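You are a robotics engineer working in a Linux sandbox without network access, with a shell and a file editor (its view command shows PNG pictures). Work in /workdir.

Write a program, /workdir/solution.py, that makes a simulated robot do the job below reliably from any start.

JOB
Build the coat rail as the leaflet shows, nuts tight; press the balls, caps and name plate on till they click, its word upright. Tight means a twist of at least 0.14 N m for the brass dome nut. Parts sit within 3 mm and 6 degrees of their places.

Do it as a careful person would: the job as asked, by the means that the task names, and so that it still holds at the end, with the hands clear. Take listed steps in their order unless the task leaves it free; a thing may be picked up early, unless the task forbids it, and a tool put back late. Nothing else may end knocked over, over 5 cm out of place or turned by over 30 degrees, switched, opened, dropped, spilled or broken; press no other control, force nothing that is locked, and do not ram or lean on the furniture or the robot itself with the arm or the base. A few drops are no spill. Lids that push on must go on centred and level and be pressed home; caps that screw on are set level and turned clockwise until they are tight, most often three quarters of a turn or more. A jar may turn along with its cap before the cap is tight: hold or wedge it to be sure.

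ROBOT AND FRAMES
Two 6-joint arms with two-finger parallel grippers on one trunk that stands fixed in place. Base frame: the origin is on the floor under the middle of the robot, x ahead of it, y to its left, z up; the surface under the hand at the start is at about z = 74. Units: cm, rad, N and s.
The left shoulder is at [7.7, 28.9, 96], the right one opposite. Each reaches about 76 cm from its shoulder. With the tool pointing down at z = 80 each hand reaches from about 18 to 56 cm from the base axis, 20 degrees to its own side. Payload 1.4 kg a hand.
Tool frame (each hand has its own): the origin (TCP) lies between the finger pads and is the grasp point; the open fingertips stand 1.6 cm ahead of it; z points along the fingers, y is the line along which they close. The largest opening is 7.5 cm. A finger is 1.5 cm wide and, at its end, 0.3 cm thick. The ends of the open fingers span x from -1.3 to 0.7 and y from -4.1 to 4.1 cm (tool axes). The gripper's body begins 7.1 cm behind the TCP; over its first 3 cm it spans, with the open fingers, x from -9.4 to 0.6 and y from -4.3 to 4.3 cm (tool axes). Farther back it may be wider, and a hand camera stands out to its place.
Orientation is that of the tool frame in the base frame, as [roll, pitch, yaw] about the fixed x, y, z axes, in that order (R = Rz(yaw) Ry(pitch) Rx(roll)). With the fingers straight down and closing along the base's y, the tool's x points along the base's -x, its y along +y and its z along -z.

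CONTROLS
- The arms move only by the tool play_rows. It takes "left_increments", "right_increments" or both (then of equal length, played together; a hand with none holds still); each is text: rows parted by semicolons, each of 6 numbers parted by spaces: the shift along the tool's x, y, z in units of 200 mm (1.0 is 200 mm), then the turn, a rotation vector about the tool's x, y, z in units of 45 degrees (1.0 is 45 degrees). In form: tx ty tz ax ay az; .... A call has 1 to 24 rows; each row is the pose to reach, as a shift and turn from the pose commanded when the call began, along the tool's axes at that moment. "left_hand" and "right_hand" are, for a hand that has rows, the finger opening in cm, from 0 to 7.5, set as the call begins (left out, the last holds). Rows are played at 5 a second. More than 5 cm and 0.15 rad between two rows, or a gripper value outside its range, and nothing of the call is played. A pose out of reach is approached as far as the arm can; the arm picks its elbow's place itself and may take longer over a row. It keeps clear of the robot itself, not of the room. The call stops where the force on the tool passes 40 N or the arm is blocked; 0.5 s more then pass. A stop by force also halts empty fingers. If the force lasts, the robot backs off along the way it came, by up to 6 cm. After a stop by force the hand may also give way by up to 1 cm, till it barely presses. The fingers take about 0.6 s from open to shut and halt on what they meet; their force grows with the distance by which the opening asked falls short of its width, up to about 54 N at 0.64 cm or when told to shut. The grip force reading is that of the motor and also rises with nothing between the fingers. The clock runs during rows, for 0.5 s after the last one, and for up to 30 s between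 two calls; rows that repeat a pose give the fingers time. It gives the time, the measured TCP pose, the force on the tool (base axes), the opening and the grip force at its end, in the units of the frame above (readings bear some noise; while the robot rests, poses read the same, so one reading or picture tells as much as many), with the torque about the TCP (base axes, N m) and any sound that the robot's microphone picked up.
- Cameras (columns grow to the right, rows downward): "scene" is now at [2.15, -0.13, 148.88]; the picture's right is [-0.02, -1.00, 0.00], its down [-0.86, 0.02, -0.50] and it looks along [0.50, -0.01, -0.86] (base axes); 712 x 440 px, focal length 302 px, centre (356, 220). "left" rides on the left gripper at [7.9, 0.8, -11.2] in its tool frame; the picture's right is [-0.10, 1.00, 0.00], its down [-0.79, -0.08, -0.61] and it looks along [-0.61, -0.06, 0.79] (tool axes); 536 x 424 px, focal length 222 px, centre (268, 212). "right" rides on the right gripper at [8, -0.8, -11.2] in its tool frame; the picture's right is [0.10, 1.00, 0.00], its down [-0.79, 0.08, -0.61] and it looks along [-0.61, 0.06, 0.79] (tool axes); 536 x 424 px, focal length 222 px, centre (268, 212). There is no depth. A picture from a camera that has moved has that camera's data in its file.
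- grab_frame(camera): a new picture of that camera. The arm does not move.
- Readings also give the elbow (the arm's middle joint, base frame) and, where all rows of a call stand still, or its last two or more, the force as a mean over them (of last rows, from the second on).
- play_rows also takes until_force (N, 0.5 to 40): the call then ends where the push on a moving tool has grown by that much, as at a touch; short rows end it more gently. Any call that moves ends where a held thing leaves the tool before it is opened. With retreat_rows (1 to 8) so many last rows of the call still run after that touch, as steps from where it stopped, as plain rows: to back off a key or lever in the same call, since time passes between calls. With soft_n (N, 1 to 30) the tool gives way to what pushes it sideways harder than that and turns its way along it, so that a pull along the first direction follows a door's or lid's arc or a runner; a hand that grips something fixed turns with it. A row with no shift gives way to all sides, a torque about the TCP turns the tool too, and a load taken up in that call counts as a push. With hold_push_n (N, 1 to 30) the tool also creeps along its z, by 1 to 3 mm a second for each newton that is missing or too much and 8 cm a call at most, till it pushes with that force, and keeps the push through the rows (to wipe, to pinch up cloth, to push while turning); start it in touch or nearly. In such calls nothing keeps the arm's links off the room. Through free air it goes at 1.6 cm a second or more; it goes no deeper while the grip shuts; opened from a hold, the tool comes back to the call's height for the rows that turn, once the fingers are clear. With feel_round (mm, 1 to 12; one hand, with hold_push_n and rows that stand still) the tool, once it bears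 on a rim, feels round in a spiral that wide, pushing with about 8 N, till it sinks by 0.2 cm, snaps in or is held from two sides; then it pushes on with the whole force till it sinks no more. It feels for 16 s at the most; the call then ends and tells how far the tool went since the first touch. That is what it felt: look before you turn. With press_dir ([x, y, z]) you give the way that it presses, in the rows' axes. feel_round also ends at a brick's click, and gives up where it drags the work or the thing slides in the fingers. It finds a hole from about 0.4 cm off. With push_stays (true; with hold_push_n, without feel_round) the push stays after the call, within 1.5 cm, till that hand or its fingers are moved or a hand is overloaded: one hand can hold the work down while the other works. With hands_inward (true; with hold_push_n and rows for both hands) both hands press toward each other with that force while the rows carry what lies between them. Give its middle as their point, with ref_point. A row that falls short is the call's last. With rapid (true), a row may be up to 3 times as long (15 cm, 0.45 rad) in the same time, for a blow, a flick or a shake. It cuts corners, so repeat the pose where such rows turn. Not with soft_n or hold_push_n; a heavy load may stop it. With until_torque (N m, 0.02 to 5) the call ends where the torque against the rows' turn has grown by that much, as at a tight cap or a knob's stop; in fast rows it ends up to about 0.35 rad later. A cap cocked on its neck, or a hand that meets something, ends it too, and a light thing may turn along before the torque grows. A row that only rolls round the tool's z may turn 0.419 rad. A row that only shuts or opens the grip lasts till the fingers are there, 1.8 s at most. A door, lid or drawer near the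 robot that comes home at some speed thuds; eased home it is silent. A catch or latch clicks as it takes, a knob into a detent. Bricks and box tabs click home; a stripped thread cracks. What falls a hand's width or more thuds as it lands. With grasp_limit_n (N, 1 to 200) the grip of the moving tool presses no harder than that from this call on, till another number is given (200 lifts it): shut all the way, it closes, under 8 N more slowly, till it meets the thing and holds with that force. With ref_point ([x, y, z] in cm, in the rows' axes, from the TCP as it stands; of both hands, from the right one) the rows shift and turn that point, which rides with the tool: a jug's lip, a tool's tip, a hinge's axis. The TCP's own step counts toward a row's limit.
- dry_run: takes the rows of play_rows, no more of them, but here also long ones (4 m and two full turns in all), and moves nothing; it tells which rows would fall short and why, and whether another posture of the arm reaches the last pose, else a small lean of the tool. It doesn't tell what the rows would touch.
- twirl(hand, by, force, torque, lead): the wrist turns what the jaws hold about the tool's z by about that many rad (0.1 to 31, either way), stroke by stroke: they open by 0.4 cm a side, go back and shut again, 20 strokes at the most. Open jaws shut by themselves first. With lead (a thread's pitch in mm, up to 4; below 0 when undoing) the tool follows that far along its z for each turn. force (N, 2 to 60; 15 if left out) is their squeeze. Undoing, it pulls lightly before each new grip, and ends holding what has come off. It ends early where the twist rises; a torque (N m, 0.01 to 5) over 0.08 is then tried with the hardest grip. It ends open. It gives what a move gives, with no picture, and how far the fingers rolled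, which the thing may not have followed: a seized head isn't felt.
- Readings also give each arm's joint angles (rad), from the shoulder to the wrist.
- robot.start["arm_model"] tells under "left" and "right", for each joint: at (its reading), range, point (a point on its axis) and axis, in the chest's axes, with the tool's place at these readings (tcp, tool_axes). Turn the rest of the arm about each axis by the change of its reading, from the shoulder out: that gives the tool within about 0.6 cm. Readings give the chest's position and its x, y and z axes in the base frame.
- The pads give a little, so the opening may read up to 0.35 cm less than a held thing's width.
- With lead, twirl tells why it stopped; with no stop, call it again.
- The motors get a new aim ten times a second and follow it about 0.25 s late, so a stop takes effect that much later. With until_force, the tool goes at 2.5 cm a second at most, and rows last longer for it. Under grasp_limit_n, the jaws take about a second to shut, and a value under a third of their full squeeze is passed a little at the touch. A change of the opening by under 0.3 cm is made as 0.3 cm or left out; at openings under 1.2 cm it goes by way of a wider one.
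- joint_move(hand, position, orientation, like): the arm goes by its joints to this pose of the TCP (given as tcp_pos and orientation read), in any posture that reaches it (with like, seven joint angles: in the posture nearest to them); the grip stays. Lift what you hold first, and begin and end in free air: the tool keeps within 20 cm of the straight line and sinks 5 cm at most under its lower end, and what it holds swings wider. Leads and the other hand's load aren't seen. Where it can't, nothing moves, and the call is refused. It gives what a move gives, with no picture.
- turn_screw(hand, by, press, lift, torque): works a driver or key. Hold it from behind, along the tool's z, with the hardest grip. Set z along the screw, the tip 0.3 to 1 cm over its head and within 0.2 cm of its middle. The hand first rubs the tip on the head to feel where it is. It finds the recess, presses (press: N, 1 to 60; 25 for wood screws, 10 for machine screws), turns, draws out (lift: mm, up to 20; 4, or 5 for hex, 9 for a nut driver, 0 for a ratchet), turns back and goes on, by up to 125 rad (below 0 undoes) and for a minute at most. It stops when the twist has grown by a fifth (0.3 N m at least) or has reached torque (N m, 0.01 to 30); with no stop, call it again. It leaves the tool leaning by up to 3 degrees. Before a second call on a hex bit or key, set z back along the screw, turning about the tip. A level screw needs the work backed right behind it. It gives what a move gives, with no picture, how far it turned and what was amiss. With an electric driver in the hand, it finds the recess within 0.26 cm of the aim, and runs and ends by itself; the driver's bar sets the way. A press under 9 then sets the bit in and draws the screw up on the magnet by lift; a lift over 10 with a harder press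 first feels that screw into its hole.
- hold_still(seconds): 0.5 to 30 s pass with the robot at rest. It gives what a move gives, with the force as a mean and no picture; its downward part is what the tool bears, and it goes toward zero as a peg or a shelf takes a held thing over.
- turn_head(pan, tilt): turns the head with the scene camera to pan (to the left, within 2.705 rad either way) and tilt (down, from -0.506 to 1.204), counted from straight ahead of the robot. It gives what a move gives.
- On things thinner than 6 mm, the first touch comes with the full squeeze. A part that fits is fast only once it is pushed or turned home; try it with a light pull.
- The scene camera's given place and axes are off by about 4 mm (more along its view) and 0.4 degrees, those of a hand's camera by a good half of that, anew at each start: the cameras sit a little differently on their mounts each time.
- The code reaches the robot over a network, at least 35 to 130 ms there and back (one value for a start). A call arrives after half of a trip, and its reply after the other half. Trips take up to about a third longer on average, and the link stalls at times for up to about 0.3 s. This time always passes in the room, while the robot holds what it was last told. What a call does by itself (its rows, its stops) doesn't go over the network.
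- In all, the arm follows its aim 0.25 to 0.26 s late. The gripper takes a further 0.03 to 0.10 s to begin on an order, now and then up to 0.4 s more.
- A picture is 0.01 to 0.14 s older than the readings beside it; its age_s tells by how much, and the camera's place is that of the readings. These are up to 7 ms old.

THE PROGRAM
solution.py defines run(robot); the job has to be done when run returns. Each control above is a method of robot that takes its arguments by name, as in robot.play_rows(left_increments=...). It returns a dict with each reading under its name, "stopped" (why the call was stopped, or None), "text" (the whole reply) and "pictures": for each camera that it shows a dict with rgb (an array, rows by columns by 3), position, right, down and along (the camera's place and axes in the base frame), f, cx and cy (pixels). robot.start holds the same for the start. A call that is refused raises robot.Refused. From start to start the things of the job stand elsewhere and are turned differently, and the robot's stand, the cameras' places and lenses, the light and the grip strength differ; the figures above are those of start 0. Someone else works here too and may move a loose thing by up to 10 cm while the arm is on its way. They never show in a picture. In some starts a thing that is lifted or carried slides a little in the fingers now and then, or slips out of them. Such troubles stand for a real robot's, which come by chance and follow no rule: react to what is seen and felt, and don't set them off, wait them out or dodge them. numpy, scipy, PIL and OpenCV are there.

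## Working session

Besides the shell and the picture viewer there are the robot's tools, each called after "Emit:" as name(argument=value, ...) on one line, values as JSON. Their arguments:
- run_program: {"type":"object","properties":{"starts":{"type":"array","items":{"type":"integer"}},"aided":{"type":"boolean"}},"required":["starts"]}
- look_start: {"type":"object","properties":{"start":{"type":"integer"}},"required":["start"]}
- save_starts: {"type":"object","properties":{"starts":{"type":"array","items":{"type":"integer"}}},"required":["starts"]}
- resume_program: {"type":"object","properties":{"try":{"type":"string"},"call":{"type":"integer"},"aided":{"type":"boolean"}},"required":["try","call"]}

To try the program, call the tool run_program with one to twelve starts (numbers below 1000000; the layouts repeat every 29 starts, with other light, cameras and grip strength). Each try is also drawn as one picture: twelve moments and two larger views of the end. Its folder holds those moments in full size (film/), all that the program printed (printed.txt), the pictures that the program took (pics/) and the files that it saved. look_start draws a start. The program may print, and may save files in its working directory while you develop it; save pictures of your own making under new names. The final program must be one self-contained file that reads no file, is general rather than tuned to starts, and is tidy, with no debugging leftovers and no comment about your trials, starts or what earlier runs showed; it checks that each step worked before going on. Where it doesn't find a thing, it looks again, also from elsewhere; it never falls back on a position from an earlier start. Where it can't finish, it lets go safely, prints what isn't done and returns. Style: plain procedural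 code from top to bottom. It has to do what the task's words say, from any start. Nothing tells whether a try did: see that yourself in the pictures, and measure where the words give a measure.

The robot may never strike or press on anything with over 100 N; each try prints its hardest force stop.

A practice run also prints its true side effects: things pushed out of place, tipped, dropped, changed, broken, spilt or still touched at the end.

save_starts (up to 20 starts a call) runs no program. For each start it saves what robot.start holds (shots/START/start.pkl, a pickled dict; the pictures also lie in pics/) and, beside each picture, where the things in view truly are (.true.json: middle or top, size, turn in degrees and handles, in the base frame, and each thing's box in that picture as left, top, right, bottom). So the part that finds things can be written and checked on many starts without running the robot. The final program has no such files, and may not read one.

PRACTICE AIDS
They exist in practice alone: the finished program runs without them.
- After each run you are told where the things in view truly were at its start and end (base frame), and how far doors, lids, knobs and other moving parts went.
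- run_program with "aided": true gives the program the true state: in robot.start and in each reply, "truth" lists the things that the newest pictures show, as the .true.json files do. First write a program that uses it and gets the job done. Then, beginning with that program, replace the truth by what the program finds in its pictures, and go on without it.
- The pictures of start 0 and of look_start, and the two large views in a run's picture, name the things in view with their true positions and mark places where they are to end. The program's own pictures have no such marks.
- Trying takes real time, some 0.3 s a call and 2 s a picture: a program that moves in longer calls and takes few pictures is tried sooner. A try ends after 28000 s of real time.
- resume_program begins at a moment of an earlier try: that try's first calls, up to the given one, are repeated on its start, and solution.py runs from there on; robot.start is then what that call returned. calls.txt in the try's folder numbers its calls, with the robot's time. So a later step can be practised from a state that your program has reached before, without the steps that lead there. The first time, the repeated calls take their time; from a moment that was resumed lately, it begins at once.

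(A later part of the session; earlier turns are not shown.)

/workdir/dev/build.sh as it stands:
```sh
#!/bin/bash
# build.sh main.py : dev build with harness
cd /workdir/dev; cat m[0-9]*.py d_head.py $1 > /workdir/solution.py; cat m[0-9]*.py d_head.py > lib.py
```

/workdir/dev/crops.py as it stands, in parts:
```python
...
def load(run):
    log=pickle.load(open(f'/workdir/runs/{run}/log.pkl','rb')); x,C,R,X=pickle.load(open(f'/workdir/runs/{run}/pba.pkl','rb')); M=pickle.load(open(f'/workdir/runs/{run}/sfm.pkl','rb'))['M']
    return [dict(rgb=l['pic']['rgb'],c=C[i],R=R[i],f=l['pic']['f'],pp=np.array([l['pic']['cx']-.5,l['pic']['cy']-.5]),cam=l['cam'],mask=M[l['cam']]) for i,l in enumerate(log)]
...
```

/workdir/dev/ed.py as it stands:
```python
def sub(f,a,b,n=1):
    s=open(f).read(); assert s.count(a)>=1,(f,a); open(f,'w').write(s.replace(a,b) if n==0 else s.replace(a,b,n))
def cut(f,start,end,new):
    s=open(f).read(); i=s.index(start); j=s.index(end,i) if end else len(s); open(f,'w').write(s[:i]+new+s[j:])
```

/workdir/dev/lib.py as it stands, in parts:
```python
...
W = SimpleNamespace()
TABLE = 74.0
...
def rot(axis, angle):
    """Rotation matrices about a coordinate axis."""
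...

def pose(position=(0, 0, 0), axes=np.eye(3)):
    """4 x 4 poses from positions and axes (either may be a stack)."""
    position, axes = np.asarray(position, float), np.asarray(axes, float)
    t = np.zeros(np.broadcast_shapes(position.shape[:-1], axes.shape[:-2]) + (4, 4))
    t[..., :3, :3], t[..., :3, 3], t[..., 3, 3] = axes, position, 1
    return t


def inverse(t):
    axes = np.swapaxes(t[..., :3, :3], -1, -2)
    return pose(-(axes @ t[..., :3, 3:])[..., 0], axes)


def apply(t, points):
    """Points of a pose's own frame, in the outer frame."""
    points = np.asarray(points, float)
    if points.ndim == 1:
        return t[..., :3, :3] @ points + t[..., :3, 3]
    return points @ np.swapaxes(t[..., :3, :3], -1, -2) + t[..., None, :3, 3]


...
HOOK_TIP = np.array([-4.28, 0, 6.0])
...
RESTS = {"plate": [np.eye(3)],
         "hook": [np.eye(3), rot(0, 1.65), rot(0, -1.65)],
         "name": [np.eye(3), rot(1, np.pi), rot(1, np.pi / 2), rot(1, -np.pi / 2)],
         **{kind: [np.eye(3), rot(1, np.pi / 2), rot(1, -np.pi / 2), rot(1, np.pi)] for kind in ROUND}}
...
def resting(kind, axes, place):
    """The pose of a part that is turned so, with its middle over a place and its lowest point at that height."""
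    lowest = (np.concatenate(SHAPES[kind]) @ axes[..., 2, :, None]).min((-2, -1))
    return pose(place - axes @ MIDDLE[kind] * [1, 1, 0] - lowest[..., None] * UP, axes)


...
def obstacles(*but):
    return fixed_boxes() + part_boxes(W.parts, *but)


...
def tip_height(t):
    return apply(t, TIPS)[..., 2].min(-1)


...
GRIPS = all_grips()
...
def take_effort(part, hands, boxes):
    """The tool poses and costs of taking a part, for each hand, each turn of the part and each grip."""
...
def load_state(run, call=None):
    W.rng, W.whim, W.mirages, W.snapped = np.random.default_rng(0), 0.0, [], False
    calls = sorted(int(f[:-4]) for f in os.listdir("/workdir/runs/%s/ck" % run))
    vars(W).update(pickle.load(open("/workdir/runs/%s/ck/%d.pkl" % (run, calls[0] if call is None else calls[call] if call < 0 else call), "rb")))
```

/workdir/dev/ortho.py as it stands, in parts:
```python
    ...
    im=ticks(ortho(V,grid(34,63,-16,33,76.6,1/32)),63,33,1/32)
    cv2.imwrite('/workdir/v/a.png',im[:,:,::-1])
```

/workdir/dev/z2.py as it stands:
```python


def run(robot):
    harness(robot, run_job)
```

```bash
cd /workdir/dev; cat t101.py; cat z5.py; sed -n 40,60p m1b_shapes.py; cat d_head.py
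```

```text
import glob,re,numpy as np
rows=[]
for d in sorted(glob.glob('/workdir/runs/0[34][0-9]_start*')):
    run=d.split('/')[-1]
    if int(run[:3])<35: continue
    try: L=open(d+'/log.txt').read().split('\n')
    except: continue
    ex=None
    for i,l in enumerate(L):
        m=re.search(r'examine \w+ hook .*-> \[(.*?)\] tilt (\d+) yaw (-?\d+)',l)
        if m: ex=(np.array(m[1].split(),float),int(m[2]),int(m[3]))
        m=re.search(r'plan (\w+) staged \S+ \S+ yaw (-?\d+) pitch (-?\d+) \[(1.2|0.95)\]',l)
        if m and ex and ex[1]<20:
            nxt=[]
            for k in L[i+1:i+16]:
                if 'examine' in k or 'check' in k: break
                nxt.append(k)
            t=' '.join(nxt)
            shut=re.search(r'shut (\S+)',t); held=re.search(r'held (\[.*?\]) (\[.*?\])',t); down=re.search(r'down (\[.*?\])',t); over=re.search(r'over (\[.*?\])',t)
            tr=re.search(r'TROUBLE (.*?) (\[|$)',t)
            r=np.hypot(ex[0][0]-6,abs(ex[0][1])-30)
            rows.append((int(m[3]),'%s %s r%.0f rel %4d p%s w%s over %s down %s shut %s spin %s %s'%(run[:3]+run[9:],l.split()[0][1:],r,(int(m[2])-ex[2]+180)%360-180,m[3],m[4],over and over[1],down and down[1],shut and shut[1],held and held[2],tr[1] if tr else '')))
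rows.sort(key=lambda r:r[0])
low=[r for p,r in rows if p<35]
print(len(low),'low pitch; troubles:',sum(not r.endswith(' ') for r in low))
for p,r in rows:
    if p>=35 or not r.endswith(' '): print(re.sub(' +',' ',r))


def run(robot):
    STEPS[:] = STEPS[:8]
    harness(robot, run_job)
# Every part's frame has its origin on the underside, and in the finished rail
# the rail's axes: x away from the robot, y along the rail, z up.
HOOK_TIP = np.array([-4.28, 0, 6.0])
HOOK_SPINE = [(-4.05, 0, 0.58), (-4.85, 0, 0.58), (-5.46, 0, 0.85), (-6.04, 0, 1.6), (-6.23, 0, 2.5),
              (-6.0, 0, 3.4), (-5.38, 0, 4.1), (-4.58, 0, 4.8), (-4.28, 0, 5.45)]
HOOK_PIN = lathe([(0.25, 0), (0.25, 0.75)], HOOK_TIP)
# The round parts' profiles, and the radii of the hole and of the flat ring on their undersides.
ROUND = {"nut": [(1, 0), (1.05, 0.1), (1.05, 1.05), (0.95, 1.31), (0.63, 1.6), (0.3, 1.7)],
         "ball": [(0.7, 0), (0.98, 0.25), (1.1, 0.6), (1.1, 1.36), (0.96, 1.73), (0.55, 2.02)],
         "cap": [(1.03, 0), (1.03, 0.92), (0.8, 1.18)]}
UNDERSIDES = {"nut": (0.29, 0.5, 0.8), "ball": (0.29, 0.5, 0.55), "cap": (0.62, 0.76, 0.88)}
SHAPES = {
    "plate": [slab(3.88, 1.69, 0, 0.4, 0.7)],
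    "hook": [slab(3.24, 0.9, 0, 0.43, 0.55, (-1.75, 0, 0)), *tube(HOOK_SPINE, 0.46),
             lathe([(0.46, -0.6), (0.6, -0.15), (0.6, 0)], HOOK_TIP)],
    "name": [slab(1.3, 2.77, 0, 1.0)],
    **{kind: [lathe(profile)] for kind, profile in ROUND.items()}}
MIDDLE = {kind: (np.concatenate(shape).min(0) + np.concatenate(shape).max(0)) / 2 for kind, shape in SHAPES.items()}
# The ways in which a part lies still, the upright one first.
RESTS = {"plate": [np.eye(3)],
         "hook": [np.eye(3), rot(0, 1.65), rot(0, -1.65)],


import pickle, time, os, sys, traceback
from scipy.optimize import least_squares, minimize
np.set_printoptions(precision=3, suppress=True, linewidth=200)
D = SimpleNamespace(calls=0, log=None, views=[], rows=[], t0=time.time())


def note(*a):
    if D.log is None:
        D.log = open("log.txt", "a") if "/runs/" in os.getcwd() else sys.stdout
    clock = W.reply["clock"] if hasattr(W, "reply") else 0
    print("[%d %.0f]" % (D.calls, clock), *[("%.3f" % x if isinstance(x, float) else x) for x in a], file=D.log, flush=True)


class _Proxy:
    def __init__(self, robot):
        self._r, self.start, self.Refused = robot, robot.start, robot.Refused

    def __getattr__(self, name):
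        f = getattr(self._r, name)

        def call(**k):
            r = f(**k)
            D.calls += 1
            ex = [l for l in r["text"].split("\n") if not l.startswith(("clock", "left_", "right_", "chest", "head pan", "left joints allow", "right joints allow", "taken", "hardest press", "stops so far"))]
            if ex and name != "grab_frame":
                note("   >>", name, {a: b for a, b in k.items() if "increments" not in a}, ex)
            if r.get("truth"):
                D.truth = r["truth"]
            return r
        return call


_grab = grab


def grab(camera):
    v = _grab(camera)
    v.n = len(D.views)
    v.tag = getattr(D, "tag", "")
    v.truth = getattr(D, "truth", None)
    D.views.append({k: x for k, x in vars(v).items() if k != "rgb"})
    v.errors = D.views[-1]["errors"] = dict(W.errors)
    return v


def desc(t):
    return 'yaw %.0f pitch %.0f' % (np.degrees(np.arctan2(-t[0, 1], t[1, 1])), np.degrees(np.arctan2(-t[2, 0], -t[2, 2])))


def truth(t, kind):
    c = apply(t, MIDDLE[kind])
    T = [a for a in getattr(D, "truth", None) or [] if dict(plate="back", name="name").get(kind, kind) in a["name"]]
    if T:
        a = min(T, key=lambda a: np.linalg.norm(a["centre"] - c))
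        note("      truth", a["centre"], "err", (c - a["centre"]).round(2), "yaw", a["yaw"], "tilt", a["tilt"])


def checkpoint(name):
    os.makedirs("ck", exist_ok=True)
    state = {k: x for k, x in vars(W).items() if k not in ("robot", "reply", "mishaps")}
    state["reply"] = {k: x for k, x in W.reply.items() if k != "pictures"}
    pickle.dump(state, open("ck/%d.pkl" % D.calls, "wb"))
    if name.startswith("done"):
        pickle.dump(D.views, open("views.pkl", "wb"))
    note("CHECKPOINT", name, "call", D.calls, "cpu %.0f real %.0f" % (time.process_time(), time.time() - D.t0))


def restore(robot, run, call):
    near = max(c for c in (int(f[:-4]) for f in os.listdir("/workdir/runs/%s/ck" % run)) if c <= call)
    W.rng, W.whim, W.mirages, W.snapped = np.random.default_rng(0), 0.0, [], False
    vars(W).update(pickle.load(open("/workdir/runs/%s/ck/%d.pkl" % (run, near), "rb")))
    W.robot, W.mishaps = robot, (Trouble, robot.Refused, ValueError, IndexError)
    if "left_tcp_pos" in robot.start:
        was, W.reply = W.reply, robot.start
        for hand in SIDE:
            if near != call or np.abs(np.subtract(was[hand + "_tcp_pos"], W.reply[hand + "_tcp_pos"])).max() > 0.4:
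                W.aim[hand] = read_pose(hand)
    D.calls = call


def harness(robot, main):
    try:
        main(_Proxy(robot))
    except Exception:
        note(traceback.format_exc())
        print("CRASH", traceback.format_exc()[-300:])
    finally:
        pickle.dump(D.views, open("views.pkl", "wb"))
        pickle.dump(D.rows, open("rows.pkl", "wb"))
        note("END cpu %.0f real %.0f" % (time.process_time(), time.time() - D.t0))


def load_views(run, which=None):
    import glob
    meta = pickle.load(open("/workdir/runs/%s/views.pkl" % run, "rb"))
    files = [f for f in sorted(glob.glob("/workdir/runs/%s/pics/*.png" % run), key=lambda f: int(os.path.basename(f).split("_")[0])) if not os.path.basename(f).startswith("000")]
    files = files[len(files) - len(meta):]
    out = []
    for i, (m, f) in enumerate(zip(meta, files)):
        if which is None or i in which:
            v = SimpleNamespace(**m)
            v.rgb, v.file = cv2.imread(f)[:, :, ::-1].copy(), f
            out.append(v)
    return out


def load_state(run, call=None):
    W.rng, W.whim, W.mirages, W.snapped = np.random.default_rng(0), 0.0, [], False
    calls = sorted(int(f[:-4]) for f in os.listdir("/workdir/runs/%s/ck" % run))
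    vars(W).update(pickle.load(open("/workdir/runs/%s/ck/%d.pkl" % (run, calls[0] if call is None else calls[call] if call < 0 else call), "rb")))
```

```bash
cd /workdir/runs; python - <<'E'
import glob,cv2,numpy as np,os,json
ims=[]
for s in range(600,612):
    fs=sorted(glob.glob('051_start%d/pics/*_left.png'%s)+glob.glob('051_start%d/pics/*_right.png'%s),key=lambda f:int(os.path.basename(f).split('_')[0]))
    rail={600:(64,15),601:(54,25),602:(49,10),603:(49,25),604:(44,20),605:(54,20),606:(44,10),607:(54,10),608:(44,10),609:(54,10),610:(54,20),611:(44,30)}[s]
    best=None
    for f in fs[-3:]:
        j=json.load(open(f[:-4]+'.json'))
        p=np.array(j['position']); c=np.array([rail[0],rail[1],77.5])
        d=(p-c)/np.linalg.norm(p-c)
        if best is None or d[2]>best[0]: best=(d[2],f,j)
    _,f,j=best
    im=cv2.imread(f)
    u,v=np.meshgrid(np.linspace(5.5,-5.5,330),np.linspace(4,-4,240))
    P=np.stack([rail[0]+v,rail[1]+u,np.full(u.shape,77.4)],-1)-j['position']
    z=P@j['along']; x=P@j['right']/z*j['f']+j['cx']; y=P@j['down']/z*j['f']+j['cy']
    o=cv2.remap(im,x.astype('f4'),y.astype('f4'),cv2.INTER_CUBIC)
    cv2.putText(o,str(s),(5,15),0,0.6,(0,255,255),2)
    ims.append(o)
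cv2.imwrite('/workdir/v/a.png',np.vstack([np.hstack(ims[i:i+4]) for i in range(0,len(ims),4)]))
E
```

```text
(no output)
```

View /workdir/v/a.png

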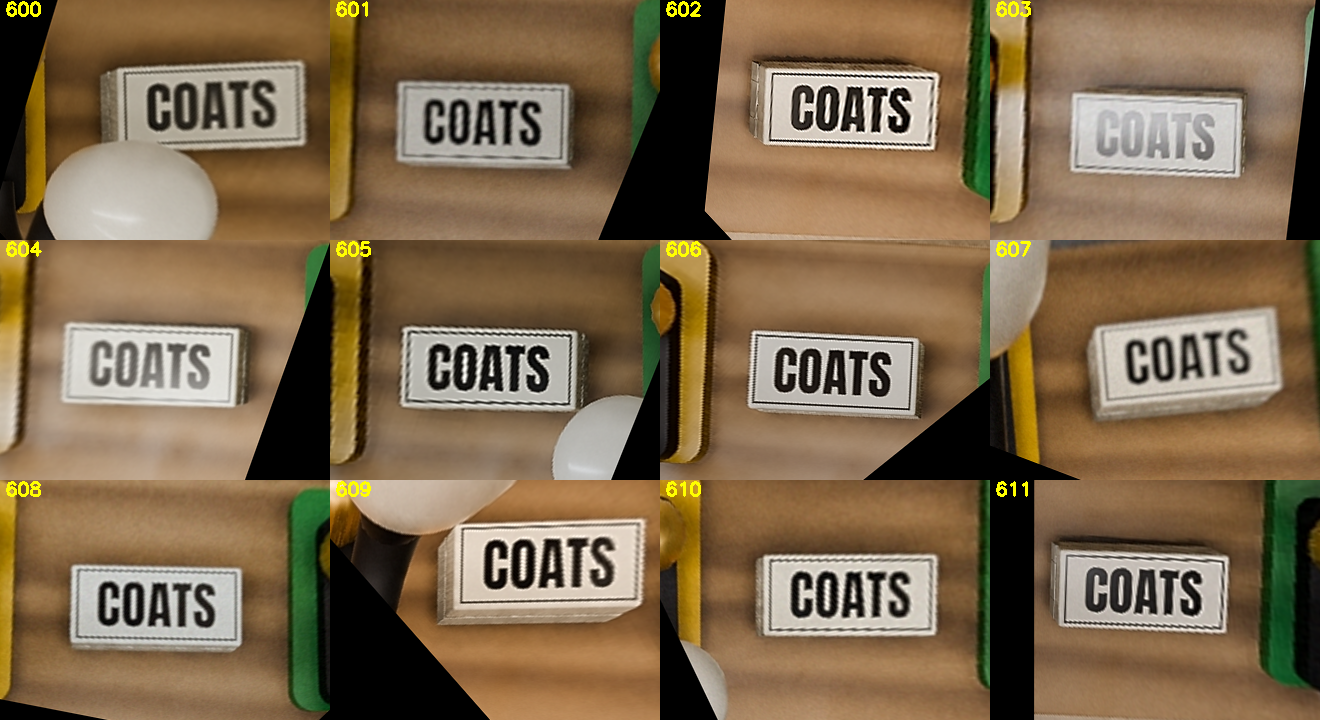

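```bash
cd /workdir/dev; sed -i "s/0\[34\]\[0-9\]_start/0[345][0-9]_start/" t101.py; python t101.py | cut -c1-200
```

```text
8 low pitch; troubles: 0
03567 260 r60 rel -112 p40 w1.2 over [-0.08 -0.089 0.058] down [-0.097 -0.044 -0.162] shut 1.130 spin [-0.055 -0.02 0.042] 
03719 319 r63 rel -68 p40 w1.2 over [ 0.031 -0.153 -0.019] down [0.038 0.057 0.002] shut 1.130 spin [-0.003 0.014 0.008] 
0378 350 r58 rel -113 p40 w1.2 over [-0.07 0.227 0.02 ] down [0.081 0.002 0.083] shut 1.120 spin [-0.007 -0.008 0.003] 
038124 294 r58 rel -112 p40 w1.2 over [ 0.084 -0.101 -0.043] down [0.021 0.021 0.008] shut 1.140 spin [-0.029 0.011 -0.004] 
038125 652 r59 rel -113 p40 w1.2 over [ 0.039 -0.134 0.039] down [ 0.04 -0.056 0.094] shut 1.120 spin [-0.011 0.006 0.002] 
038136 448 r61 rel -68 p40 w1.2 over [-0.008 -0.039 -0.041] down [-0.033 0.045 0.071] shut 1.120 spin [-0.047 0.016 -0.01 ] 
043201 442 r60 rel 45 p40 w1.2 over [ 0.006 -0.081 -0.048] down [-0.007 -0.079 0.045] shut 1.110 spin [-0.003 0.003 -0.004] 
043203 79 r61 rel -67 p40 w1.2 over [-0.094 -0.198 -0.104] down [0.016 0.011 0.108] shut 1.120 spin [-0.056 0.057 -0.092] 
043211 360 r58 rel -112 p40 w1.2 over [ 0.002 -0.032 -0.034] down [ 0.061 -0.037 0.016] shut 1.130 spin [-0.01 0.023 -0.004] 
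048512 317 r63 rel -68 p40 w1.2 over [ 0.054 -0.139 0.036] down [0.044 0.014 0.048] shut 1.120 spin [-0.007 0.015 0.007] 
048560 593 r59 rel -135 p40 w1.2 over [-0.028 0.204 -0.015] down [ 0.001 -0.03 -0.017] shut 1.120 spin [-0.009 0.009 -0.002] 
049298 283 r58 rel -112 p40 w1.2 over [ 0.102 -0.138 -0.038] down [0.064 0.007 0.027] shut 1.130 spin [-0.009 0.011 0.002] 
049299 417 r60 rel -135 p40 w1.2 over [-0.141 -0.014 0.043] down [-0.012 -0.005 0.092] shut 1.120 spin [-0.009 0.008 -0.004] 
050560 557 r60 rel -135 p40 w1.2 over [ 0.012 -0.102 0.002] down [0.104 0.026 0.032] shut 1.120 spin [-0.016 0.007 0.008] 
05067 498 r59 rel -113 p40 w1.2 over [-0.02 -0. 0.044] down [ 0.002 0.021 -0.02 ] shut 1.130 spin [-0.023 0.009 0.005] 
0509 643 r59 rel -113 p40 w1.2 over [-0.083 0.239 -0.071] down [ 0.032 -0.088 -0.012] shut 1.100 spin [-0.022 -0.003 0.001] 
0509 751 r46 rel -22 p40 w1.2 over [ 0.039 0.01 -0.027] down [ 0.001 -0.019 -0.015] shut 1.120 spin [ 0.003 -0.007 -0.003] 
03539 322 r56 rel -45 p41 w1.2 over [ 0.033 -0.053 -0.052] down [0.017 0.031 0.064] shut 1.120 spin [-0.019 -0.001 -0.033] 
038119 331 r60 rel -45 p50 w1.2 over [ 0.024 0.011 -0.017] down [ 0.009 -0.056 -0.066] shut 1.120 spin [-0.021 -0. 0.001] 
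038125 1667 r51 rel -23 p50 w1.2 over [-0.024 0.015 -0.054] down [-0.046 -0.066 -0.09 ] shut 1.120 spin [ 0.02 0.007 -0.009] 
043201 79 r64 rel 112 p50 w1.2 over [ 0.019 0.066 -0.023] down [ 0.025 0.035 -0.083] shut 1.110 spin [ 0.071 -0.016 -0.011] 
043206 341 r60 rel -45 p50 w1.2 over [-0.124 0.225 0.049] down [-0.007 0.024 0. ] shut 1.110 spin [0.003 0.016 0.008] 
043207 467 r66 rel 135 p50 w1.2 over [-0.057 -0.002 -0.015] down [-0.051 -0.066 -0.026] shut 1.120 spin [0.004 0.008 0.001] 
048560 819 r43 rel -68 p50 w1.2 over [-0.057 0.173 0.022] down [ 0.035 -0.021 -0.028] shut 1.130 spin [-0.003 0.012 0.012] 
049328 608 r59 rel -113 p50 w1.2 over [-0.049 -0.042 0.035] down [-0.068 0.065 0.047] shut 1.130 spin [-0.013 0.036 -0.013] 
050328 531 r45 rel 113 p50 w1.2 over [-0.103 0.239 0.018] down [0.043 0.013 0.036] shut 1.130 spin [0.019 0.038 0.017] 
05067 596 r49 rel 113 p50 w1.2 over [ 0.02 -0.187 -0.055] down [-0.043 -0.01 0.035] shut 1.130 spin [ 0.042 0.006 -0.009] 
03567 236 r69 rel -90 p60 w1.2 over [ 0.012 -0.258 0.041] down [-0.015 0.007 0.003] shut 0.000 spin None the fingers missed a hook
03596 115 r69 rel -90 p60 w1.2 over [-0.042 0.155 0.013] down [-0.03 -0.041 -0.063] shut 1.110 spin [-0.006 0.048 0.003] 
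0379 362 r69 rel -90 p60 w1.2 over [ 0.04 -0.236 -0.075] down [-0.001 0.055 0.09 ] shut 1.100 spin [-0.009 0.019 -0.034] 
038118 438 r70 rel 112 p60 w1.2 over [-0.215 0.147 -0.046] down [ 0.041 -0.02 -0.004] shut 1.100 spin [0.041 0.025 0.016] 
038125 374 r68 rel -90 p60 w1.2 over [ 0.16 -0.26 -0.059] down [0.034 0.046 0.055] shut 0.000 spin None the fingers missed a hook 
038141 449 r72 rel -23 p60 w1.2 over [ 0.121 -0.181 0.032] down [-0.018 0.025 -0.095] shut 1.120 spin [ 0.003 0.009 -0. ] the arm was stopped on its way 
038154 369 r69 rel -90 p60 w1.2 over [ 0.033 -0.059 -0.115] down [-0.077 0.047 0.054] shut 1.120 spin [-0.01 0.053 -0.06 ] 
038154 584 r59 rel -113 p60 w1.2 over [-0.066 -0.021 -0.026] down [-0.027 -0.025 0.001] shut 1.120 spin [-0.012 0.043 -0.023] 
039125 602 r59 rel -113 p60 w1.2 over [-0.049 -0.133 -0.016] down [0.05 0.036 0.044] shut 1.120 spin [-0.009 0.024 -0.008] 
043205 441 r70 rel 112 p60 w1.2 over [-0.152 0.22 0.001] down [0.012 0.062 0.013] shut 1.120 spin [0.03 0.028 0.014] 
043210 453 r68 rel 22 p60 w1.2 over [ 0.065 0.019 -0.02 ] down [0.013 0.062 0.058] shut 1.110 spin [0.008 0.004 0.008] 
048210 446 r69 rel 23 p60 w1.2 over [ 0.241 -0.333 0.116] down [-0.002 0.004 -0.036] shut 1.110 spin [-0.003 0.015 0.002] 
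048500 422 r68 rel 23 p60 w1.2 over [-0.074 0.184 -0.08 ] down [-0.03 0.031 0.112] shut 1.120 spin [0.001 0.009 0.001] 
048524 541 r70 rel 113 p60 w1.2 over [-0.151 0.065 0.034] down [ 0.007 -0.011 0. ] shut 1.120 spin [0.017 0.029 0.019] 
048531 383 r69 rel -90 p60 w1.2 over [ 0.08 -0.22 0.057] down [-0.006 -0.065 0.015] shut 1.110 spin [-0.005 0.009 0.011] 
048531 545 r59 rel -113 p60 w1.2 over [ 0.038 -0.156 0.019] down [-0.095 0.013 -0.016] shut 1.110 spin [-0.009 0.01 -0.003] 
048535 433 r68 rel 23 p60 w1.2 over [ 0.08 -0.278 -0.073] down [-0.025 0.016 -0.085] shut 1.130 spin [ 0.002 0.007 -0.001] 
048560 380 r68 rel -90 p60 w1.2 over [ 0.064 -0.262 -0.135] down [-0.057 -0.028 -0.013] shut 0.000 spin None the fingers missed a hook 
049299 393 r69 rel -90 p60 w1.2 over [-0.084 -0.016 -0.1 ] down [ 0.044 -0.044 -0.056] shut 1.110 spin [ 0.016 0.154 -0.05 ] the hook has slipped 
049328 387 r68 rel -90 p60 w1.2 over [ 0.031 -0.233 -0.096] down [-0.022 0.003 0.008] shut 0.000 spin None the fingers missed a hook 
049328 409 r69 rel -90 p60 w1.2 over [-0.081 0.166 -0.022] down [-0.037 -0.032 0.015] shut 0.000 spin None the fingers missed a hook 
050125 440 r69 rel -90 p60 w1.2 over [-0.129 0.279 -0.014] down [ 0.03 -0.022 0.086] shut 1.120 spin [-0.006 0.022 0.014] 
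050125 593 r59 rel -112 p60 w1.2 over [-0.019 -0.056 -0.012] down [-0.071 -0.012 -0.028] shut 1.120 spin [-0.026 0.02 -0.012] 
050154 374 r69 rel -90 p60 w1.2 over [ 0.06 -0.201 0.013] down [-0.052 0.021 0.097] shut 1.100 spin [-0.002 0.043 0.006] 
050154 541 r59 rel -113 p60 w1.2 over [-0.001 -0.074 0.015] down [ 0.036 -0.014 0.064] shut 1.120 spin [-0.01 0.043 -0.021] 
050299 355 r69 rel -90 p60 w1.2 over [-0.039 -0.251 0.091] down [0.09 0.047 0.039] shut 1.110 spin [-0.049 0.119 0.022] 
050299 506 r59 rel -113 p60 w1.2 over [-0.034 -0.053 -0.045] down [-0.047 -0.037 0.041] shut 1.120 spin [-0.028 0.027 -0.014] 
050328 354 r68 rel -90 p60 w1.2 over [ 0.01 0.241 -0.056] down [0.039 0.017 0.03 ] shut 1.090 spin [-0.001 0.04 0.009] 
050531 590 r59 rel -113 p60 w1.2 over [ 0.045 -0.212 0.091] down [0.059 0.042 0.078] shut 1.110 spin [-0.016 0.008 -0.005] 
050560 395 r69 rel -90 p60 w1.2 over [-0.046 0.21 0.013] down [-0.013 0.036 -0.055] shut 1.120 spin [-0.006 0.033 0.011] 
050560 585 r36 rel 0 p60 w1.2 over [0.109 0.006 0.043] down [-0.075 -0.05 0.014] shut 1.110 spin [-0.002 0.008 0.004] 
05067 391 r69 rel -90 p60 w1.2 over [-0.072 0.25 0.181] down [-0.04 -0.016 0.059] shut 1.100 spin [-0.01 0.026 0.014] 
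0509 495 r69 rel -90 p60 w1.2 over [-0.026 0.258 0.022] down [-0.001 0.087 -0.059] shut 1.100 spin [-0.005 0.01 0.012] 
03539 76 r76 rel -30 p66 w1.2 over [ 0.011 0.225 -0.019] down [ 0.038 0.039 -0.008] shut 1.120 spin [-0.001 -0.003 0.002] 
03596 144 r75 rel -100 p66 w1.2 over [ 0.049 -0.263 -0.049] down [0.045 0.006 0.084] shut 1.120 spin [-0.023 0.012 -0.012] 
043209 517 r73 rel 60 p66 w1.2 over [ 0.166 -0.168 0.003] down [0.01 0.029 0.03 ] shut 1.120 spin [-0.006 0.014 -0.005] 
03710 324 r76 rel -20 p70 w1.2 over [0.021 0.08 0.016] down [-0.086 0.002 0.012] shut 1.100 spin [-0.013 0.007 0.003] 
0379 448 r75 rel -90 p70 w1.2 over [ 0.003 -0.165 0.016] down [-0.002 -0.027 -0.011] shut 1.120 spin [-0.004 -0.128 -0.013] there is no room to put a hook down
038125 398 r75 rel -90 p70 w1.2 over [ 0.115 -0.227 0.089] down [0.056 0.028 0.077] shut 1.110 spin [-0.005 0.026 0.008] 
038126 324 r76 rel -20 p70 w1.2 over [ 0.088 -0.121 0.011] down [0.03 0.006 0.014] shut 1.100 spin [-0.011 0.002 0.003] 
038154 446 r75 rel -90 p70 w1.2 over [ 0.031 0.126 -0.052] down [ 0.008 -0.055 -0.104] shut 1.100 spin [-0.062 -0.095 -0.013] there is no room to put a hook down 
048531 458 r75 rel -90 p70 w1.2 over [ 0.095 -0.135 0.162] down [-0.058 -0.002 -0.057] shut 1.110 spin [-0.041 -0.12 -0.009] 
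048560 404 r75 rel -90 p70 w1.2 over [ 0.121 -0.242 -0.117] down [-0.053 0.003 -0.092] shut 1.120 spin [-0.031 -0.093 -0.01 ] 
049299 492 r75 rel -90 p70 w1.2 over [ 0.059 -0.255 -0.089] down [-0.046 0.016 -0.117] shut 1.110 spin [-0.055 -0.111 0.012] the arm was stopped on its way 
049300 383 r76 rel -20 p70 w1.2 over [-0.008 0.133 -0.139] down [ 0.034 -0.001 0.073] shut 1.110 spin [-0. 0.037 -0.002] the hook has slipped 
049328 586 r74 rel -90 p70 w1.2 over [-0.046 0.23 -0.068] down [ 0.019 -0.007 -0.114] shut 0.000 spin None the fingers missed a hook 
05010 332 r76 rel -20 p70 w1.2 over [ 0.079 -0.178 -0.168] down [ 0.06 -0.025 0.283] shut 1.100 spin [-0.018 0.002 0.005] 
050125 516 r75 rel -90 p70 w1.2 over [ 0.014 -0.18 -0.009] down [ 0.013 -0.026 -0.159] shut 1.090 spin [-0.072 -0.087 -0.013] 
050154 447 r75 rel -90 p70 w1.2 over [-0.102 0.269 -0.067] down [ 0.006 -0.078 0.026] shut 1.120 spin [-0. -0.117 -0.009] 
050299 432 r75 rel -90 p70 w1.2 over [-0.109 0.172 0.052] down [ 0.028 -0.017 -0.006] shut 1.110 spin [-0.058 -0.116 -0.034] 
050300 326 r76 rel -20 p70 w1.2 over [ 0.055 -0.229 -0.074] down [0.003 0.039 0.086] shut 1.110 spin [-0.017 0.003 0.006] 
050328 432 r75 rel -90 p70 w1.2 over [-0.04 -0.196 -0.023] down [0.022 0.033 0.126] shut 1.130 spin [ 0.006 -0.126 -0.022] 
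050531 385 r75 rel -90 p70 w1.2 over [ 0.019 0.3 -0.024] down [0.058 0.042 0.091] shut 1.110 spin [ 0.007 -0.149 0.003] 
050560 483 r75 rel -90 p70 w1.2 over [ 0.012 -0.178 0.06 ] down [ 0.03 -0.02 0.023] shut 1.110 spin [ 0.005 -0.109 -0.017] 
05067 468 r75 rel -90 p70 w1.2 over [-0.026 -0.162 -0.006] down [0.028 0.028 0.127] shut 1.100 spin [-0.003 0.03 0.003] the hook has slipped 
0509 571 r75 rel -90 p70 w1.2 over [-0.089 0.245 -0.008] down [-0.066 0.025 -0.106] shut 1.120 spin [-0.007 -0.122 -0.034] 
```

```bash
cd /workdir/runs/051_start603; python - <<'E'
import glob,os
calls=[l.split() for l in open('calls.txt')]
grabs=[(int(c[0]),float(c[1])) for c in calls if len(c)>3 and c[3]=='grab_frame']
fs=[os.path.basename(f)[:-4] for f in sorted(glob.glob('pics/*.png'),key=lambda f:int(os.path.basename(f).split('_')[0]))][3:]
print(len(grabs),len(fs))
m=dict(zip([g[0] for g in grabs],fs))
on=False;out=[]
for c in calls:
    n=int(c[0])
    if m.get(n)=='569_scene': on=True
    if m.get(n)=='795_scene': break
    if on: out.append(('\n%d %s '%(n,m[n]) if 'scene' in m[n] else '[%s]'%m[n].split('_')[0]) if n in m else c[1])
print(' '.join(out))
E
cat /workdir/dev/e13.py
```

```text
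538 538

527 569_scene  867.6 [571] 870.8 [573] 874.4 [575] 881.5 [577] 882.9 883.7 884.9 885.9 887.3 890.5 [584] 892.7 [586] 896.7 [588] 901.6 
548 591_scene  911.8 [593] 914.0 [595] 919.4 [597] 924.0 [599] 927.0 [601] 932.2 [603] 936.4 [605] 937.9 938.7 939.5 941.0 942.4 [611] 948.0 949.4 950.2 [616] 951.2 [618] 952.2 [620] 953.1 [622] 954.1 955.0 955.9 956.7 957.5 958.3 959.1 959.9 960.7 962.0 963.4 965.1 [635] 968.2 [637] 972.2 [639] 977.5 
597 641_scene  987.1 [643] 990.3 [645] 995.2 [647] 1002.2 [649] 1003.5 1004.3 1005.5 1007.0 [654] 1008.1 1013.7 1014.9 1015.7 1016.5 1017.4 1018.2 1019.0 1020.4 1024.7 [665] 1027.8 [667] 1030.4 [670] 1035.9 
627 672_scene  1047.1 [674] 1052.2 [676] 1057.2 [678] 1063.6 [680] 1065.0 1065.9 1067.1 1068.1 1069.5 1073.6 [687] 1076.2 [689] 1081.3 [691] 1087.0 1088.6 
649 694_scene  1099.2 [696] 1103.4 [698] 1105.6 [700] 1113.0 [702] 1114.5 1115.3 1116.5 1117.5 1119.1 1123.4 [709] 1126.5 [711] 1131.9 [713] 1137.6 1139.0 
671 716_scene  1147.8 [718] 1151.0 [720] 1155.3 [722] 1162.0 [724] 1163.6 1164.4 1165.2 1166.4 1167.5 1168.9 1172.7 [732] 1175.2 [734] 1177.8 [736] 1183.4 
693 738_scene  1192.5 [740] 1197.9 [742] 1200.1 [744] 1207.3 1208.5 1209.9 1210.7 1215.9 1217.3 1221.1 
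707 752_scene  1230.7 [754] 1234.4 [756] 1237.2 [758] 1244.8 [760] 1246.3 1247.3 1248.6 1249.6 1251.0 1255.2 [767] 1258.4 [769] 1261.7 [771] 1267.4 1268.8 
729 774_scene  1278.4 [776] 1283.9 [778] 1286.1 [780] 1293.1 [782] 1294.5 1295.3 1296.5 1297.6 1299.0 1303.3 [789] 1305.5 [791] 1308.6 [793] 1313.8
from ed import *
sub('m90_plan.py','''        grips_on("hook", HOOK_TIP + rise * UP, 1.2, np.arange(0, 360, step), pitches, 0.1, cost, False, depth=depth)
''','''        grips_on("hook", HOOK_TIP + rise * UP, 1.2, np.arange(0, 360, step), pitches, -np.inf, cost, False, depth=depth)
''')
sub('m90_plan.py','''                                                 ([66, 70], 10, 0.15, 0, 1.5))]).view(np.recarray)
''','''                                                 ([66, 70], 10, 0.15, 0, 1.5),
                                                 ([70], 10, 0.15, -0.15, 1.5),
                                                 ([70], 10, 0.15, -0.3, 1.5))]).view(np.recarray)
''')
sub('m90_plan.py','''    return tools, cost + grips.cost + 4 * np.abs(tools[..., 2, 1])
''','''    if kind == "hook" and lying[2, 2] > 0.9:
        # The very fingertips would squeeze a standing hook's collar out.
        cost += 5 * ramp(apply(inverse(grips.pose), HOOK_TIP)[:, 2], 1.1, 1.5) * ~grips.final
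    return tools, cost + grips.cost + 4 * np.abs(tools[..., 2, 1])
''')
sub('m1_base.py','''        W.snapped |= "snap" in W.reply["text"] or "click" in W.reply["text"]
''','''        # A part snaps or clicks as it goes home, and pops as it comes loose again.
        for sound in re.findall(r"\\b(snap|click|pop)", W.reply["text"]):
            W.snapped = sound != "pop"
''')
sub('m1_base.py','from contextlib import suppress\n','import re\nfrom contextlib import suppress\n')
sub('m91_handle.py','''    W.parts.append(part)
    play(hand, [tool(hand)], free=False)
''','''    W.parts.append(part)
    play(hand, line(aimed(hand), tool(hand), 0.4), free=False)
''')
```

```bash
cd /workdir/dev; ./build.sh z2.py; cp final_051.py ../solution.py; cat > t102.py <<'E'
import os,sys
from lib import *
import lib
load_state('049_start313') if len(sys.argv)<2 else load_state(sys.argv[1])
W.parts=[];W.held=None
print('rail',W.rail[:3,3])
G=GRIPS['hook']
for side in (1,2):
  for yaw in range(0,360,20):
    t=resting('hook',rot(2,np.radians(yaw))@RESTS['hook'][side],np.array([53,62,TABLE]))
    part=SimpleNamespace(kind='hook',pose=t,colour=None)
    tools,cost=take_effort(part,['left'],obstacles(part))
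    c=cost[0,0]
    s=''
    for i in np.argsort(c)[:3]:
        tl=tools[0,i]
        tip=apply(inverse(G.pose[i]),HOOK_TIP)
        s+=' | %d c%.1f w%.2f p%.0f tip%.2f col(%.2f %.2f) ax%.2f'%(i,c[i],G.width[i],np.degrees(np.arccos(-tl[2,2])),tip_height(tl)-TABLE,tip[0],tip[2],G.pose[i][2,2])
    print(side,yaw,s)
E
OMP_NUM_THREADS=1 python t102.py; grep -n "def resting" -A8 m*.py; grep -n "def hand_balls" -A22 m7_space.py
```

```text
rail [49.153 24.984 76.738]
1 0  | 310 c1.5 w1.20 p35 tip0.10 col(0.05 1.44) ax-0.50 | 308 c1.5 w1.20 p25 tip0.10 col(-0.05 1.40) ax-0.34 | 392 c13.5 w0.95 p43 tip0.10 col(1.67 -0.38) ax-0.40
1 20  | 392 c13.5 w0.95 p43 tip0.10 col(1.67 -0.38) ax-0.40 | 369 c14.4 w0.95 p27 tip0.10 col(-1.84 2.29) ax0.35 | 286 c14.5 w1.20 p26 tip0.03 col(0.04 1.40) ax-0.34
1 40  | 369 c14.4 w0.95 p27 tip0.10 col(-1.84 2.29) ax0.35 | 373 c14.8 w0.95 p47 tip0.10 col(-1.23 2.88) ax0.53 | 371 c14.8 w0.95 p37 tip0.10 col(-1.56 2.62) ax0.45
1 60  | 333 c1.5 w1.20 p45 tip0.10 col(0.30 1.30) ax0.77 | 331 c2.0 w1.20 p35 tip0.10 col(0.22 1.33) ax0.64 | 369 c14.4 w0.95 p27 tip0.10 col(-1.84 2.29) ax0.35
1 80  | 331 c1.5 w1.20 p35 tip0.10 col(0.22 1.33) ax0.64 | 333 c1.5 w1.20 p45 tip0.10 col(0.30 1.30) ax0.77 | 369 c14.4 w0.95 p27 tip0.10 col(-1.84 2.29) ax0.35
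1 100  | 333 c1.5 w1.20 p45 tip0.10 col(0.30 1.30) ax0.77 | 331 c1.5 w1.20 p35 tip0.10 col(0.22 1.33) ax0.64 | 329 c3.5 w1.20 p25 tip0.10 col(0.14 1.32) ax0.50
1 120  | 331 c1.5 w1.20 p35 tip0.10 col(0.22 1.33) ax0.64 | 333 c1.5 w1.20 p45 tip0.10 col(0.30 1.30) ax0.77 | 371 c14.8 w0.95 p37 tip0.10 col(-1.56 2.62) ax0.45
1 140  | 331 c1.5 w1.20 p35 tip0.10 col(0.22 1.33) ax0.64 | 333 c1.5 w1.20 p45 tip0.10 col(0.30 1.30) ax0.77 | 411 c15.5 w0.95 p37 tip0.10 col(-1.84 2.52) ax0.40
1 160  | 333 c1.5 w1.20 p45 tip0.10 col(0.30 1.30) ax0.77 | 331 c1.8 w1.20 p35 tip0.10 col(0.22 1.33) ax0.64 | 411 c15.5 w0.95 p37 tip0.10 col(-1.84 2.52) ax0.40
1 180  | 333 c1.9 w1.20 p45 tip0.10 col(0.30 1.30) ax0.77 | 411 c15.5 w0.95 p37 tip0.10 col(-1.84 2.52) ax0.40 | 409 c15.8 w0.95 p27 tip0.15 col(-2.07 2.19) ax0.31
1 200  | 411 c15.5 w0.95 p37 tip0.10 col(-1.84 2.52) ax0.40 | 409 c16.3 w0.95 p27 tip0.15 col(-2.07 2.19) ax0.31 | 413 c52.8 w0.95 p47 tip0.10 col(-1.52 2.83) ax0.48
1 220  | 352 c14.8 w0.95 p43 tip0.10 col(1.72 -0.09) ax-0.45 | 411 c15.6 w0.95 p37 tip0.10 col(-1.84 2.52) ax0.40 | 350 c17.8 w0.95 p33 tip0.10 col(1.87 0.20) ax-0.35
1 240  | 317 c3.0 w1.20 p35 tip0.10 col(-0.25 1.44) ax-0.50 | 312 c3.4 w1.20 p45 tip0.10 col(0.15 1.44) ax-0.64 | 284 c4.1 w1.20 p26 tip0.03 col(0.04 1.40) ax-0.34
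1 260  | 310 c1.5 w1.20 p35 tip0.10 col(0.05 1.44) ax-0.50 | 312 c1.5 w1.20 p45 tip0.10 col(0.15 1.44) ax-0.64 | 308 c2.0 w1.20 p25 tip0.10 col(-0.05 1.40) ax-0.34
1 280  | 310 c1.5 w1.20 p35 tip0.10 col(0.05 1.44) ax-0.50 | 308 c1.5 w1.20 p25 tip0.10 col(-0.05 1.40) ax-0.34 | 312 c1.5 w1.20 p45 tip0.10 col(0.15 1.44) ax-0.64
1 300  | 308 c1.5 w1.20 p25 tip0.10 col(-0.05 1.40) ax-0.34 | 310 c1.5 w1.20 p35 tip0.10 col(0.05 1.44) ax-0.50 | 312 c1.5 w1.20 p45 tip0.10 col(0.15 1.44) ax-0.64
1 320  | 308 c1.5 w1.20 p25 tip0.10 col(-0.05 1.40) ax-0.34 | 310 c1.5 w1.20 p35 tip0.10 col(0.05 1.44) ax-0.50 | 312 c1.5 w1.20 p45 tip0.10 col(0.15 1.44) ax-0.64
1 340  | 310 c1.5 w1.20 p35 tip0.10 col(0.05 1.44) ax-0.50 | 308 c1.5 w1.20 p25 tip0.10 col(-0.05 1.40) ax-0.34 | 306 c13.5 w1.20 p15 tip0.10 col(-0.14 1.30) ax-0.17
2 0  | 332 c1.5 w1.20 p45 tip0.10 col(0.30 1.30) ax0.77 | 330 c1.5 w1.20 p35 tip0.10 col(0.22 1.33) ax0.64 | 393 c14.0 w0.95 p43 tip0.10 col(1.67 -0.38) ax-0.40
2 20  | 332 c3.9 w1.20 p45 tip0.10 col(0.30 1.30) ax0.77 | 393 c13.5 w0.95 p43 tip0.10 col(1.67 -0.38) ax-0.40 | 368 c14.4 w0.95 p27 tip0.10 col(-1.84 2.29) ax0.35
2 40  | 266 c4.2 w1.20 p26 tip0.03 col(0.04 1.40) ax-0.34 | 393 c13.5 w0.95 p43 tip0.10 col(1.67 -0.38) ax-0.40 | 368 c14.4 w0.95 p27 tip0.10 col(-1.84 2.29) ax0.35
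2 60  | 313 c1.5 w1.20 p45 tip0.10 col(0.15 1.44) ax-0.64 | 311 c1.5 w1.20 p35 tip0.10 col(0.05 1.44) ax-0.50 | 316 c1.8 w1.20 p35 tip0.10 col(-0.25 1.44) ax-0.50
2 80  | 311 c1.5 w1.20 p35 tip0.10 col(0.05 1.44) ax-0.50 | 313 c1.5 w1.20 p45 tip0.10 col(0.15 1.44) ax-0.64 | 309 c1.5 w1.20 p25 tip0.10 col(-0.05 1.40) ax-0.34
2 100  | 309 c1.5 w1.20 p25 tip0.10 col(-0.05 1.40) ax-0.34 | 311 c1.5 w1.20 p35 tip0.10 col(0.05 1.44) ax-0.50 | 313 c1.5 w1.20 p45 tip0.10 col(0.15 1.44) ax-0.64
2 120  | 309 c1.5 w1.20 p25 tip0.10 col(-0.05 1.40) ax-0.34 | 311 c1.5 w1.20 p35 tip0.10 col(0.05 1.44) ax-0.50 | 313 c1.5 w1.20 p45 tip0.10 col(0.15 1.44) ax-0.64
2 140  | 309 c1.5 w1.20 p25 tip0.10 col(-0.05 1.40) ax-0.34 | 311 c1.5 w1.20 p35 tip0.10 col(0.05 1.44) ax-0.50 | 307 c14.2 w1.20 p15 tip0.10 col(-0.14 1.30) ax-0.17
2 160  | 311 c1.5 w1.20 p35 tip0.10 col(0.05 1.44) ax-0.50 | 309 c1.5 w1.20 p25 tip0.10 col(-0.05 1.40) ax-0.34 | 353 c14.8 w0.95 p43 tip0.10 col(1.72 -0.09) ax-0.45
2 180  | 311 c1.9 w1.20 p35 tip0.10 col(0.05 1.44) ax-0.50 | 353 c14.8 w0.95 p43 tip0.10 col(1.72 -0.09) ax-0.45 | 351 c15.2 w0.95 p33 tip0.10 col(1.87 0.20) ax-0.35
2 200  | 268 c5.1 w1.20 p26 tip0.03 col(0.04 1.40) ax-0.34 | 353 c15.1 w0.95 p43 tip0.10 col(1.72 -0.09) ax-0.45 | 351 c15.6 w0.95 p33 tip0.10 col(1.87 0.20) ax-0.35
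2 220  | 353 c15.5 w0.95 p43 tip0.10 col(1.72 -0.09) ax-0.45 | 410 c15.5 w0.95 p37 tip0.10 col(-1.84 2.52) ax0.40 | 412 c16.5 w0.95 p47 tip0.10 col(-1.52 2.83) ax0.48
2 240  | 410 c15.5 w0.95 p37 tip0.10 col(-1.84 2.52) ax0.40 | 408 c15.9 w0.95 p27 tip0.15 col(-2.07 2.19) ax0.31 | 412 c16.5 w0.95 p47 tip0.10 col(-1.52 2.83) ax0.48
2 260  | 332 c1.5 w1.20 p45 tip0.10 col(0.30 1.30) ax0.77 | 330 c2.4 w1.20 p35 tip0.10 col(0.22 1.33) ax0.64 | 410 c15.5 w0.95 p37 tip0.10 col(-1.84 2.52) ax0.40
2 280  | 330 c1.5 w1.20 p35 tip0.10 col(0.22 1.33) ax0.64 | 332 c1.5 w1.20 p45 tip0.10 col(0.30 1.30) ax0.77 | 410 c15.5 w0.95 p37 tip0.10 col(-1.84 2.52) ax0.40
2 300  | 330 c1.5 w1.20 p35 tip0.10 col(0.22 1.33) ax0.64 | 332 c1.5 w1.20 p45 tip0.10 col(0.30 1.30) ax0.77 | 372 c14.8 w0.95 p47 tip0.10 col(-1.23 2.88) ax0.53
2 320  | 332 c1.5 w1.20 p45 tip0.10 col(0.30 1.30) ax0.77 | 330 c1.5 w1.20 p35 tip0.10 col(0.22 1.33) ax0.64 | 328 c3.8 w1.20 p25 tip0.10 col(0.14 1.32) ax0.50
2 340  | 330 c1.5 w1.20 p35 tip0.10 col(0.22 1.33) ax0.64 | 332 c1.5 w1.20 p45 tip0.10 col(0.30 1.30) ax0.77 | 328 c3.7 w1.20 p25 tip0.10 col(0.14 1.32) ax0.50
m6_scene.py:127:def resting(kind, axes, place):
m6_scene.py-128-    """The pose of a part that is turned so, with its middle over a place and its lowest point at that height."""
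m6_scene.py-129-    lowest = (np.concatenate(SHAPES[kind]) @ axes[..., 2, :, None]).min((-2, -1))
m6_scene.py-130-    return pose(place - axes @ MIDDLE[kind] * [1, 1, 0] - lowest[..., None] * UP, axes)
m6_scene.py-131-
m6_scene.py-132-
m6_scene.py-133-def match(sights, kind, t, span, rise=0.0):
m6_scene.py-134-    """The score and pose, shifted by up to span and rise, whose outline best parts a material from the rest.
m6_scene.py-135-
26:def hand_balls(opening):
27-    """Spheres (x, y, z, radius) that fill the fingers, the gripper's body, the wrist and the camera."""
28-    balls = []
29-    for z in (1.5, 1.1, 0.6, 0, -0.8, -1.7, -2.8, -4, -5.3):
30-        least, thin, thick = (np.interp(-z, -FINGER[:, 0], column) for column in FINGER.T[1:])
31-        n = int((FINGER_EDGE - least - thick) / max(thin, 0.6)) + 2
32-        row = np.linspace((least + thin / 2, thin / 2), (FINGER_EDGE - thick / 2, thick / 2), n)
33-        balls += [(x, side * (opening / 2 + radius), z, radius) for side in (1, -1) for x, radius in row]
34-    balls += [(x, y, -7.6, 1.6) for x in (-7.9, -5.5, -3.1, -0.8) for y in (-2.9, -1, 1, 2.9)]
35-    balls += [(-4.4, 0, z, 3.6) for z in (-11, -15, -19, -23)] + [(x, 0, -11.7, 1.1) for x in (0, 2, 4, 6)]
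36-    return np.array(balls + [(8.4, 0, -11.6, 2.0)])
37-
38-
39-def part_balls(kind, t):
40-    """Spheres along a part's surface."""
41-    points = np.concatenate(SHAPES[kind])
42-    points = points[np.unique(np.round(points / 0.8), axis=0, return_index=True)[1]]
43-    if kind in ("plate", "name"):
44-        points = np.concatenate([MIDDLE[kind] + (points - MIDDLE[kind]) * [a, b, 1] for a in (1, 0.4) for b in (1, 0.4)])
45-    return np.c_[apply(t, points), np.zeros(len(points))]
46-
47-
48-def clearance(t, balls, boxes, most=2.0):
```

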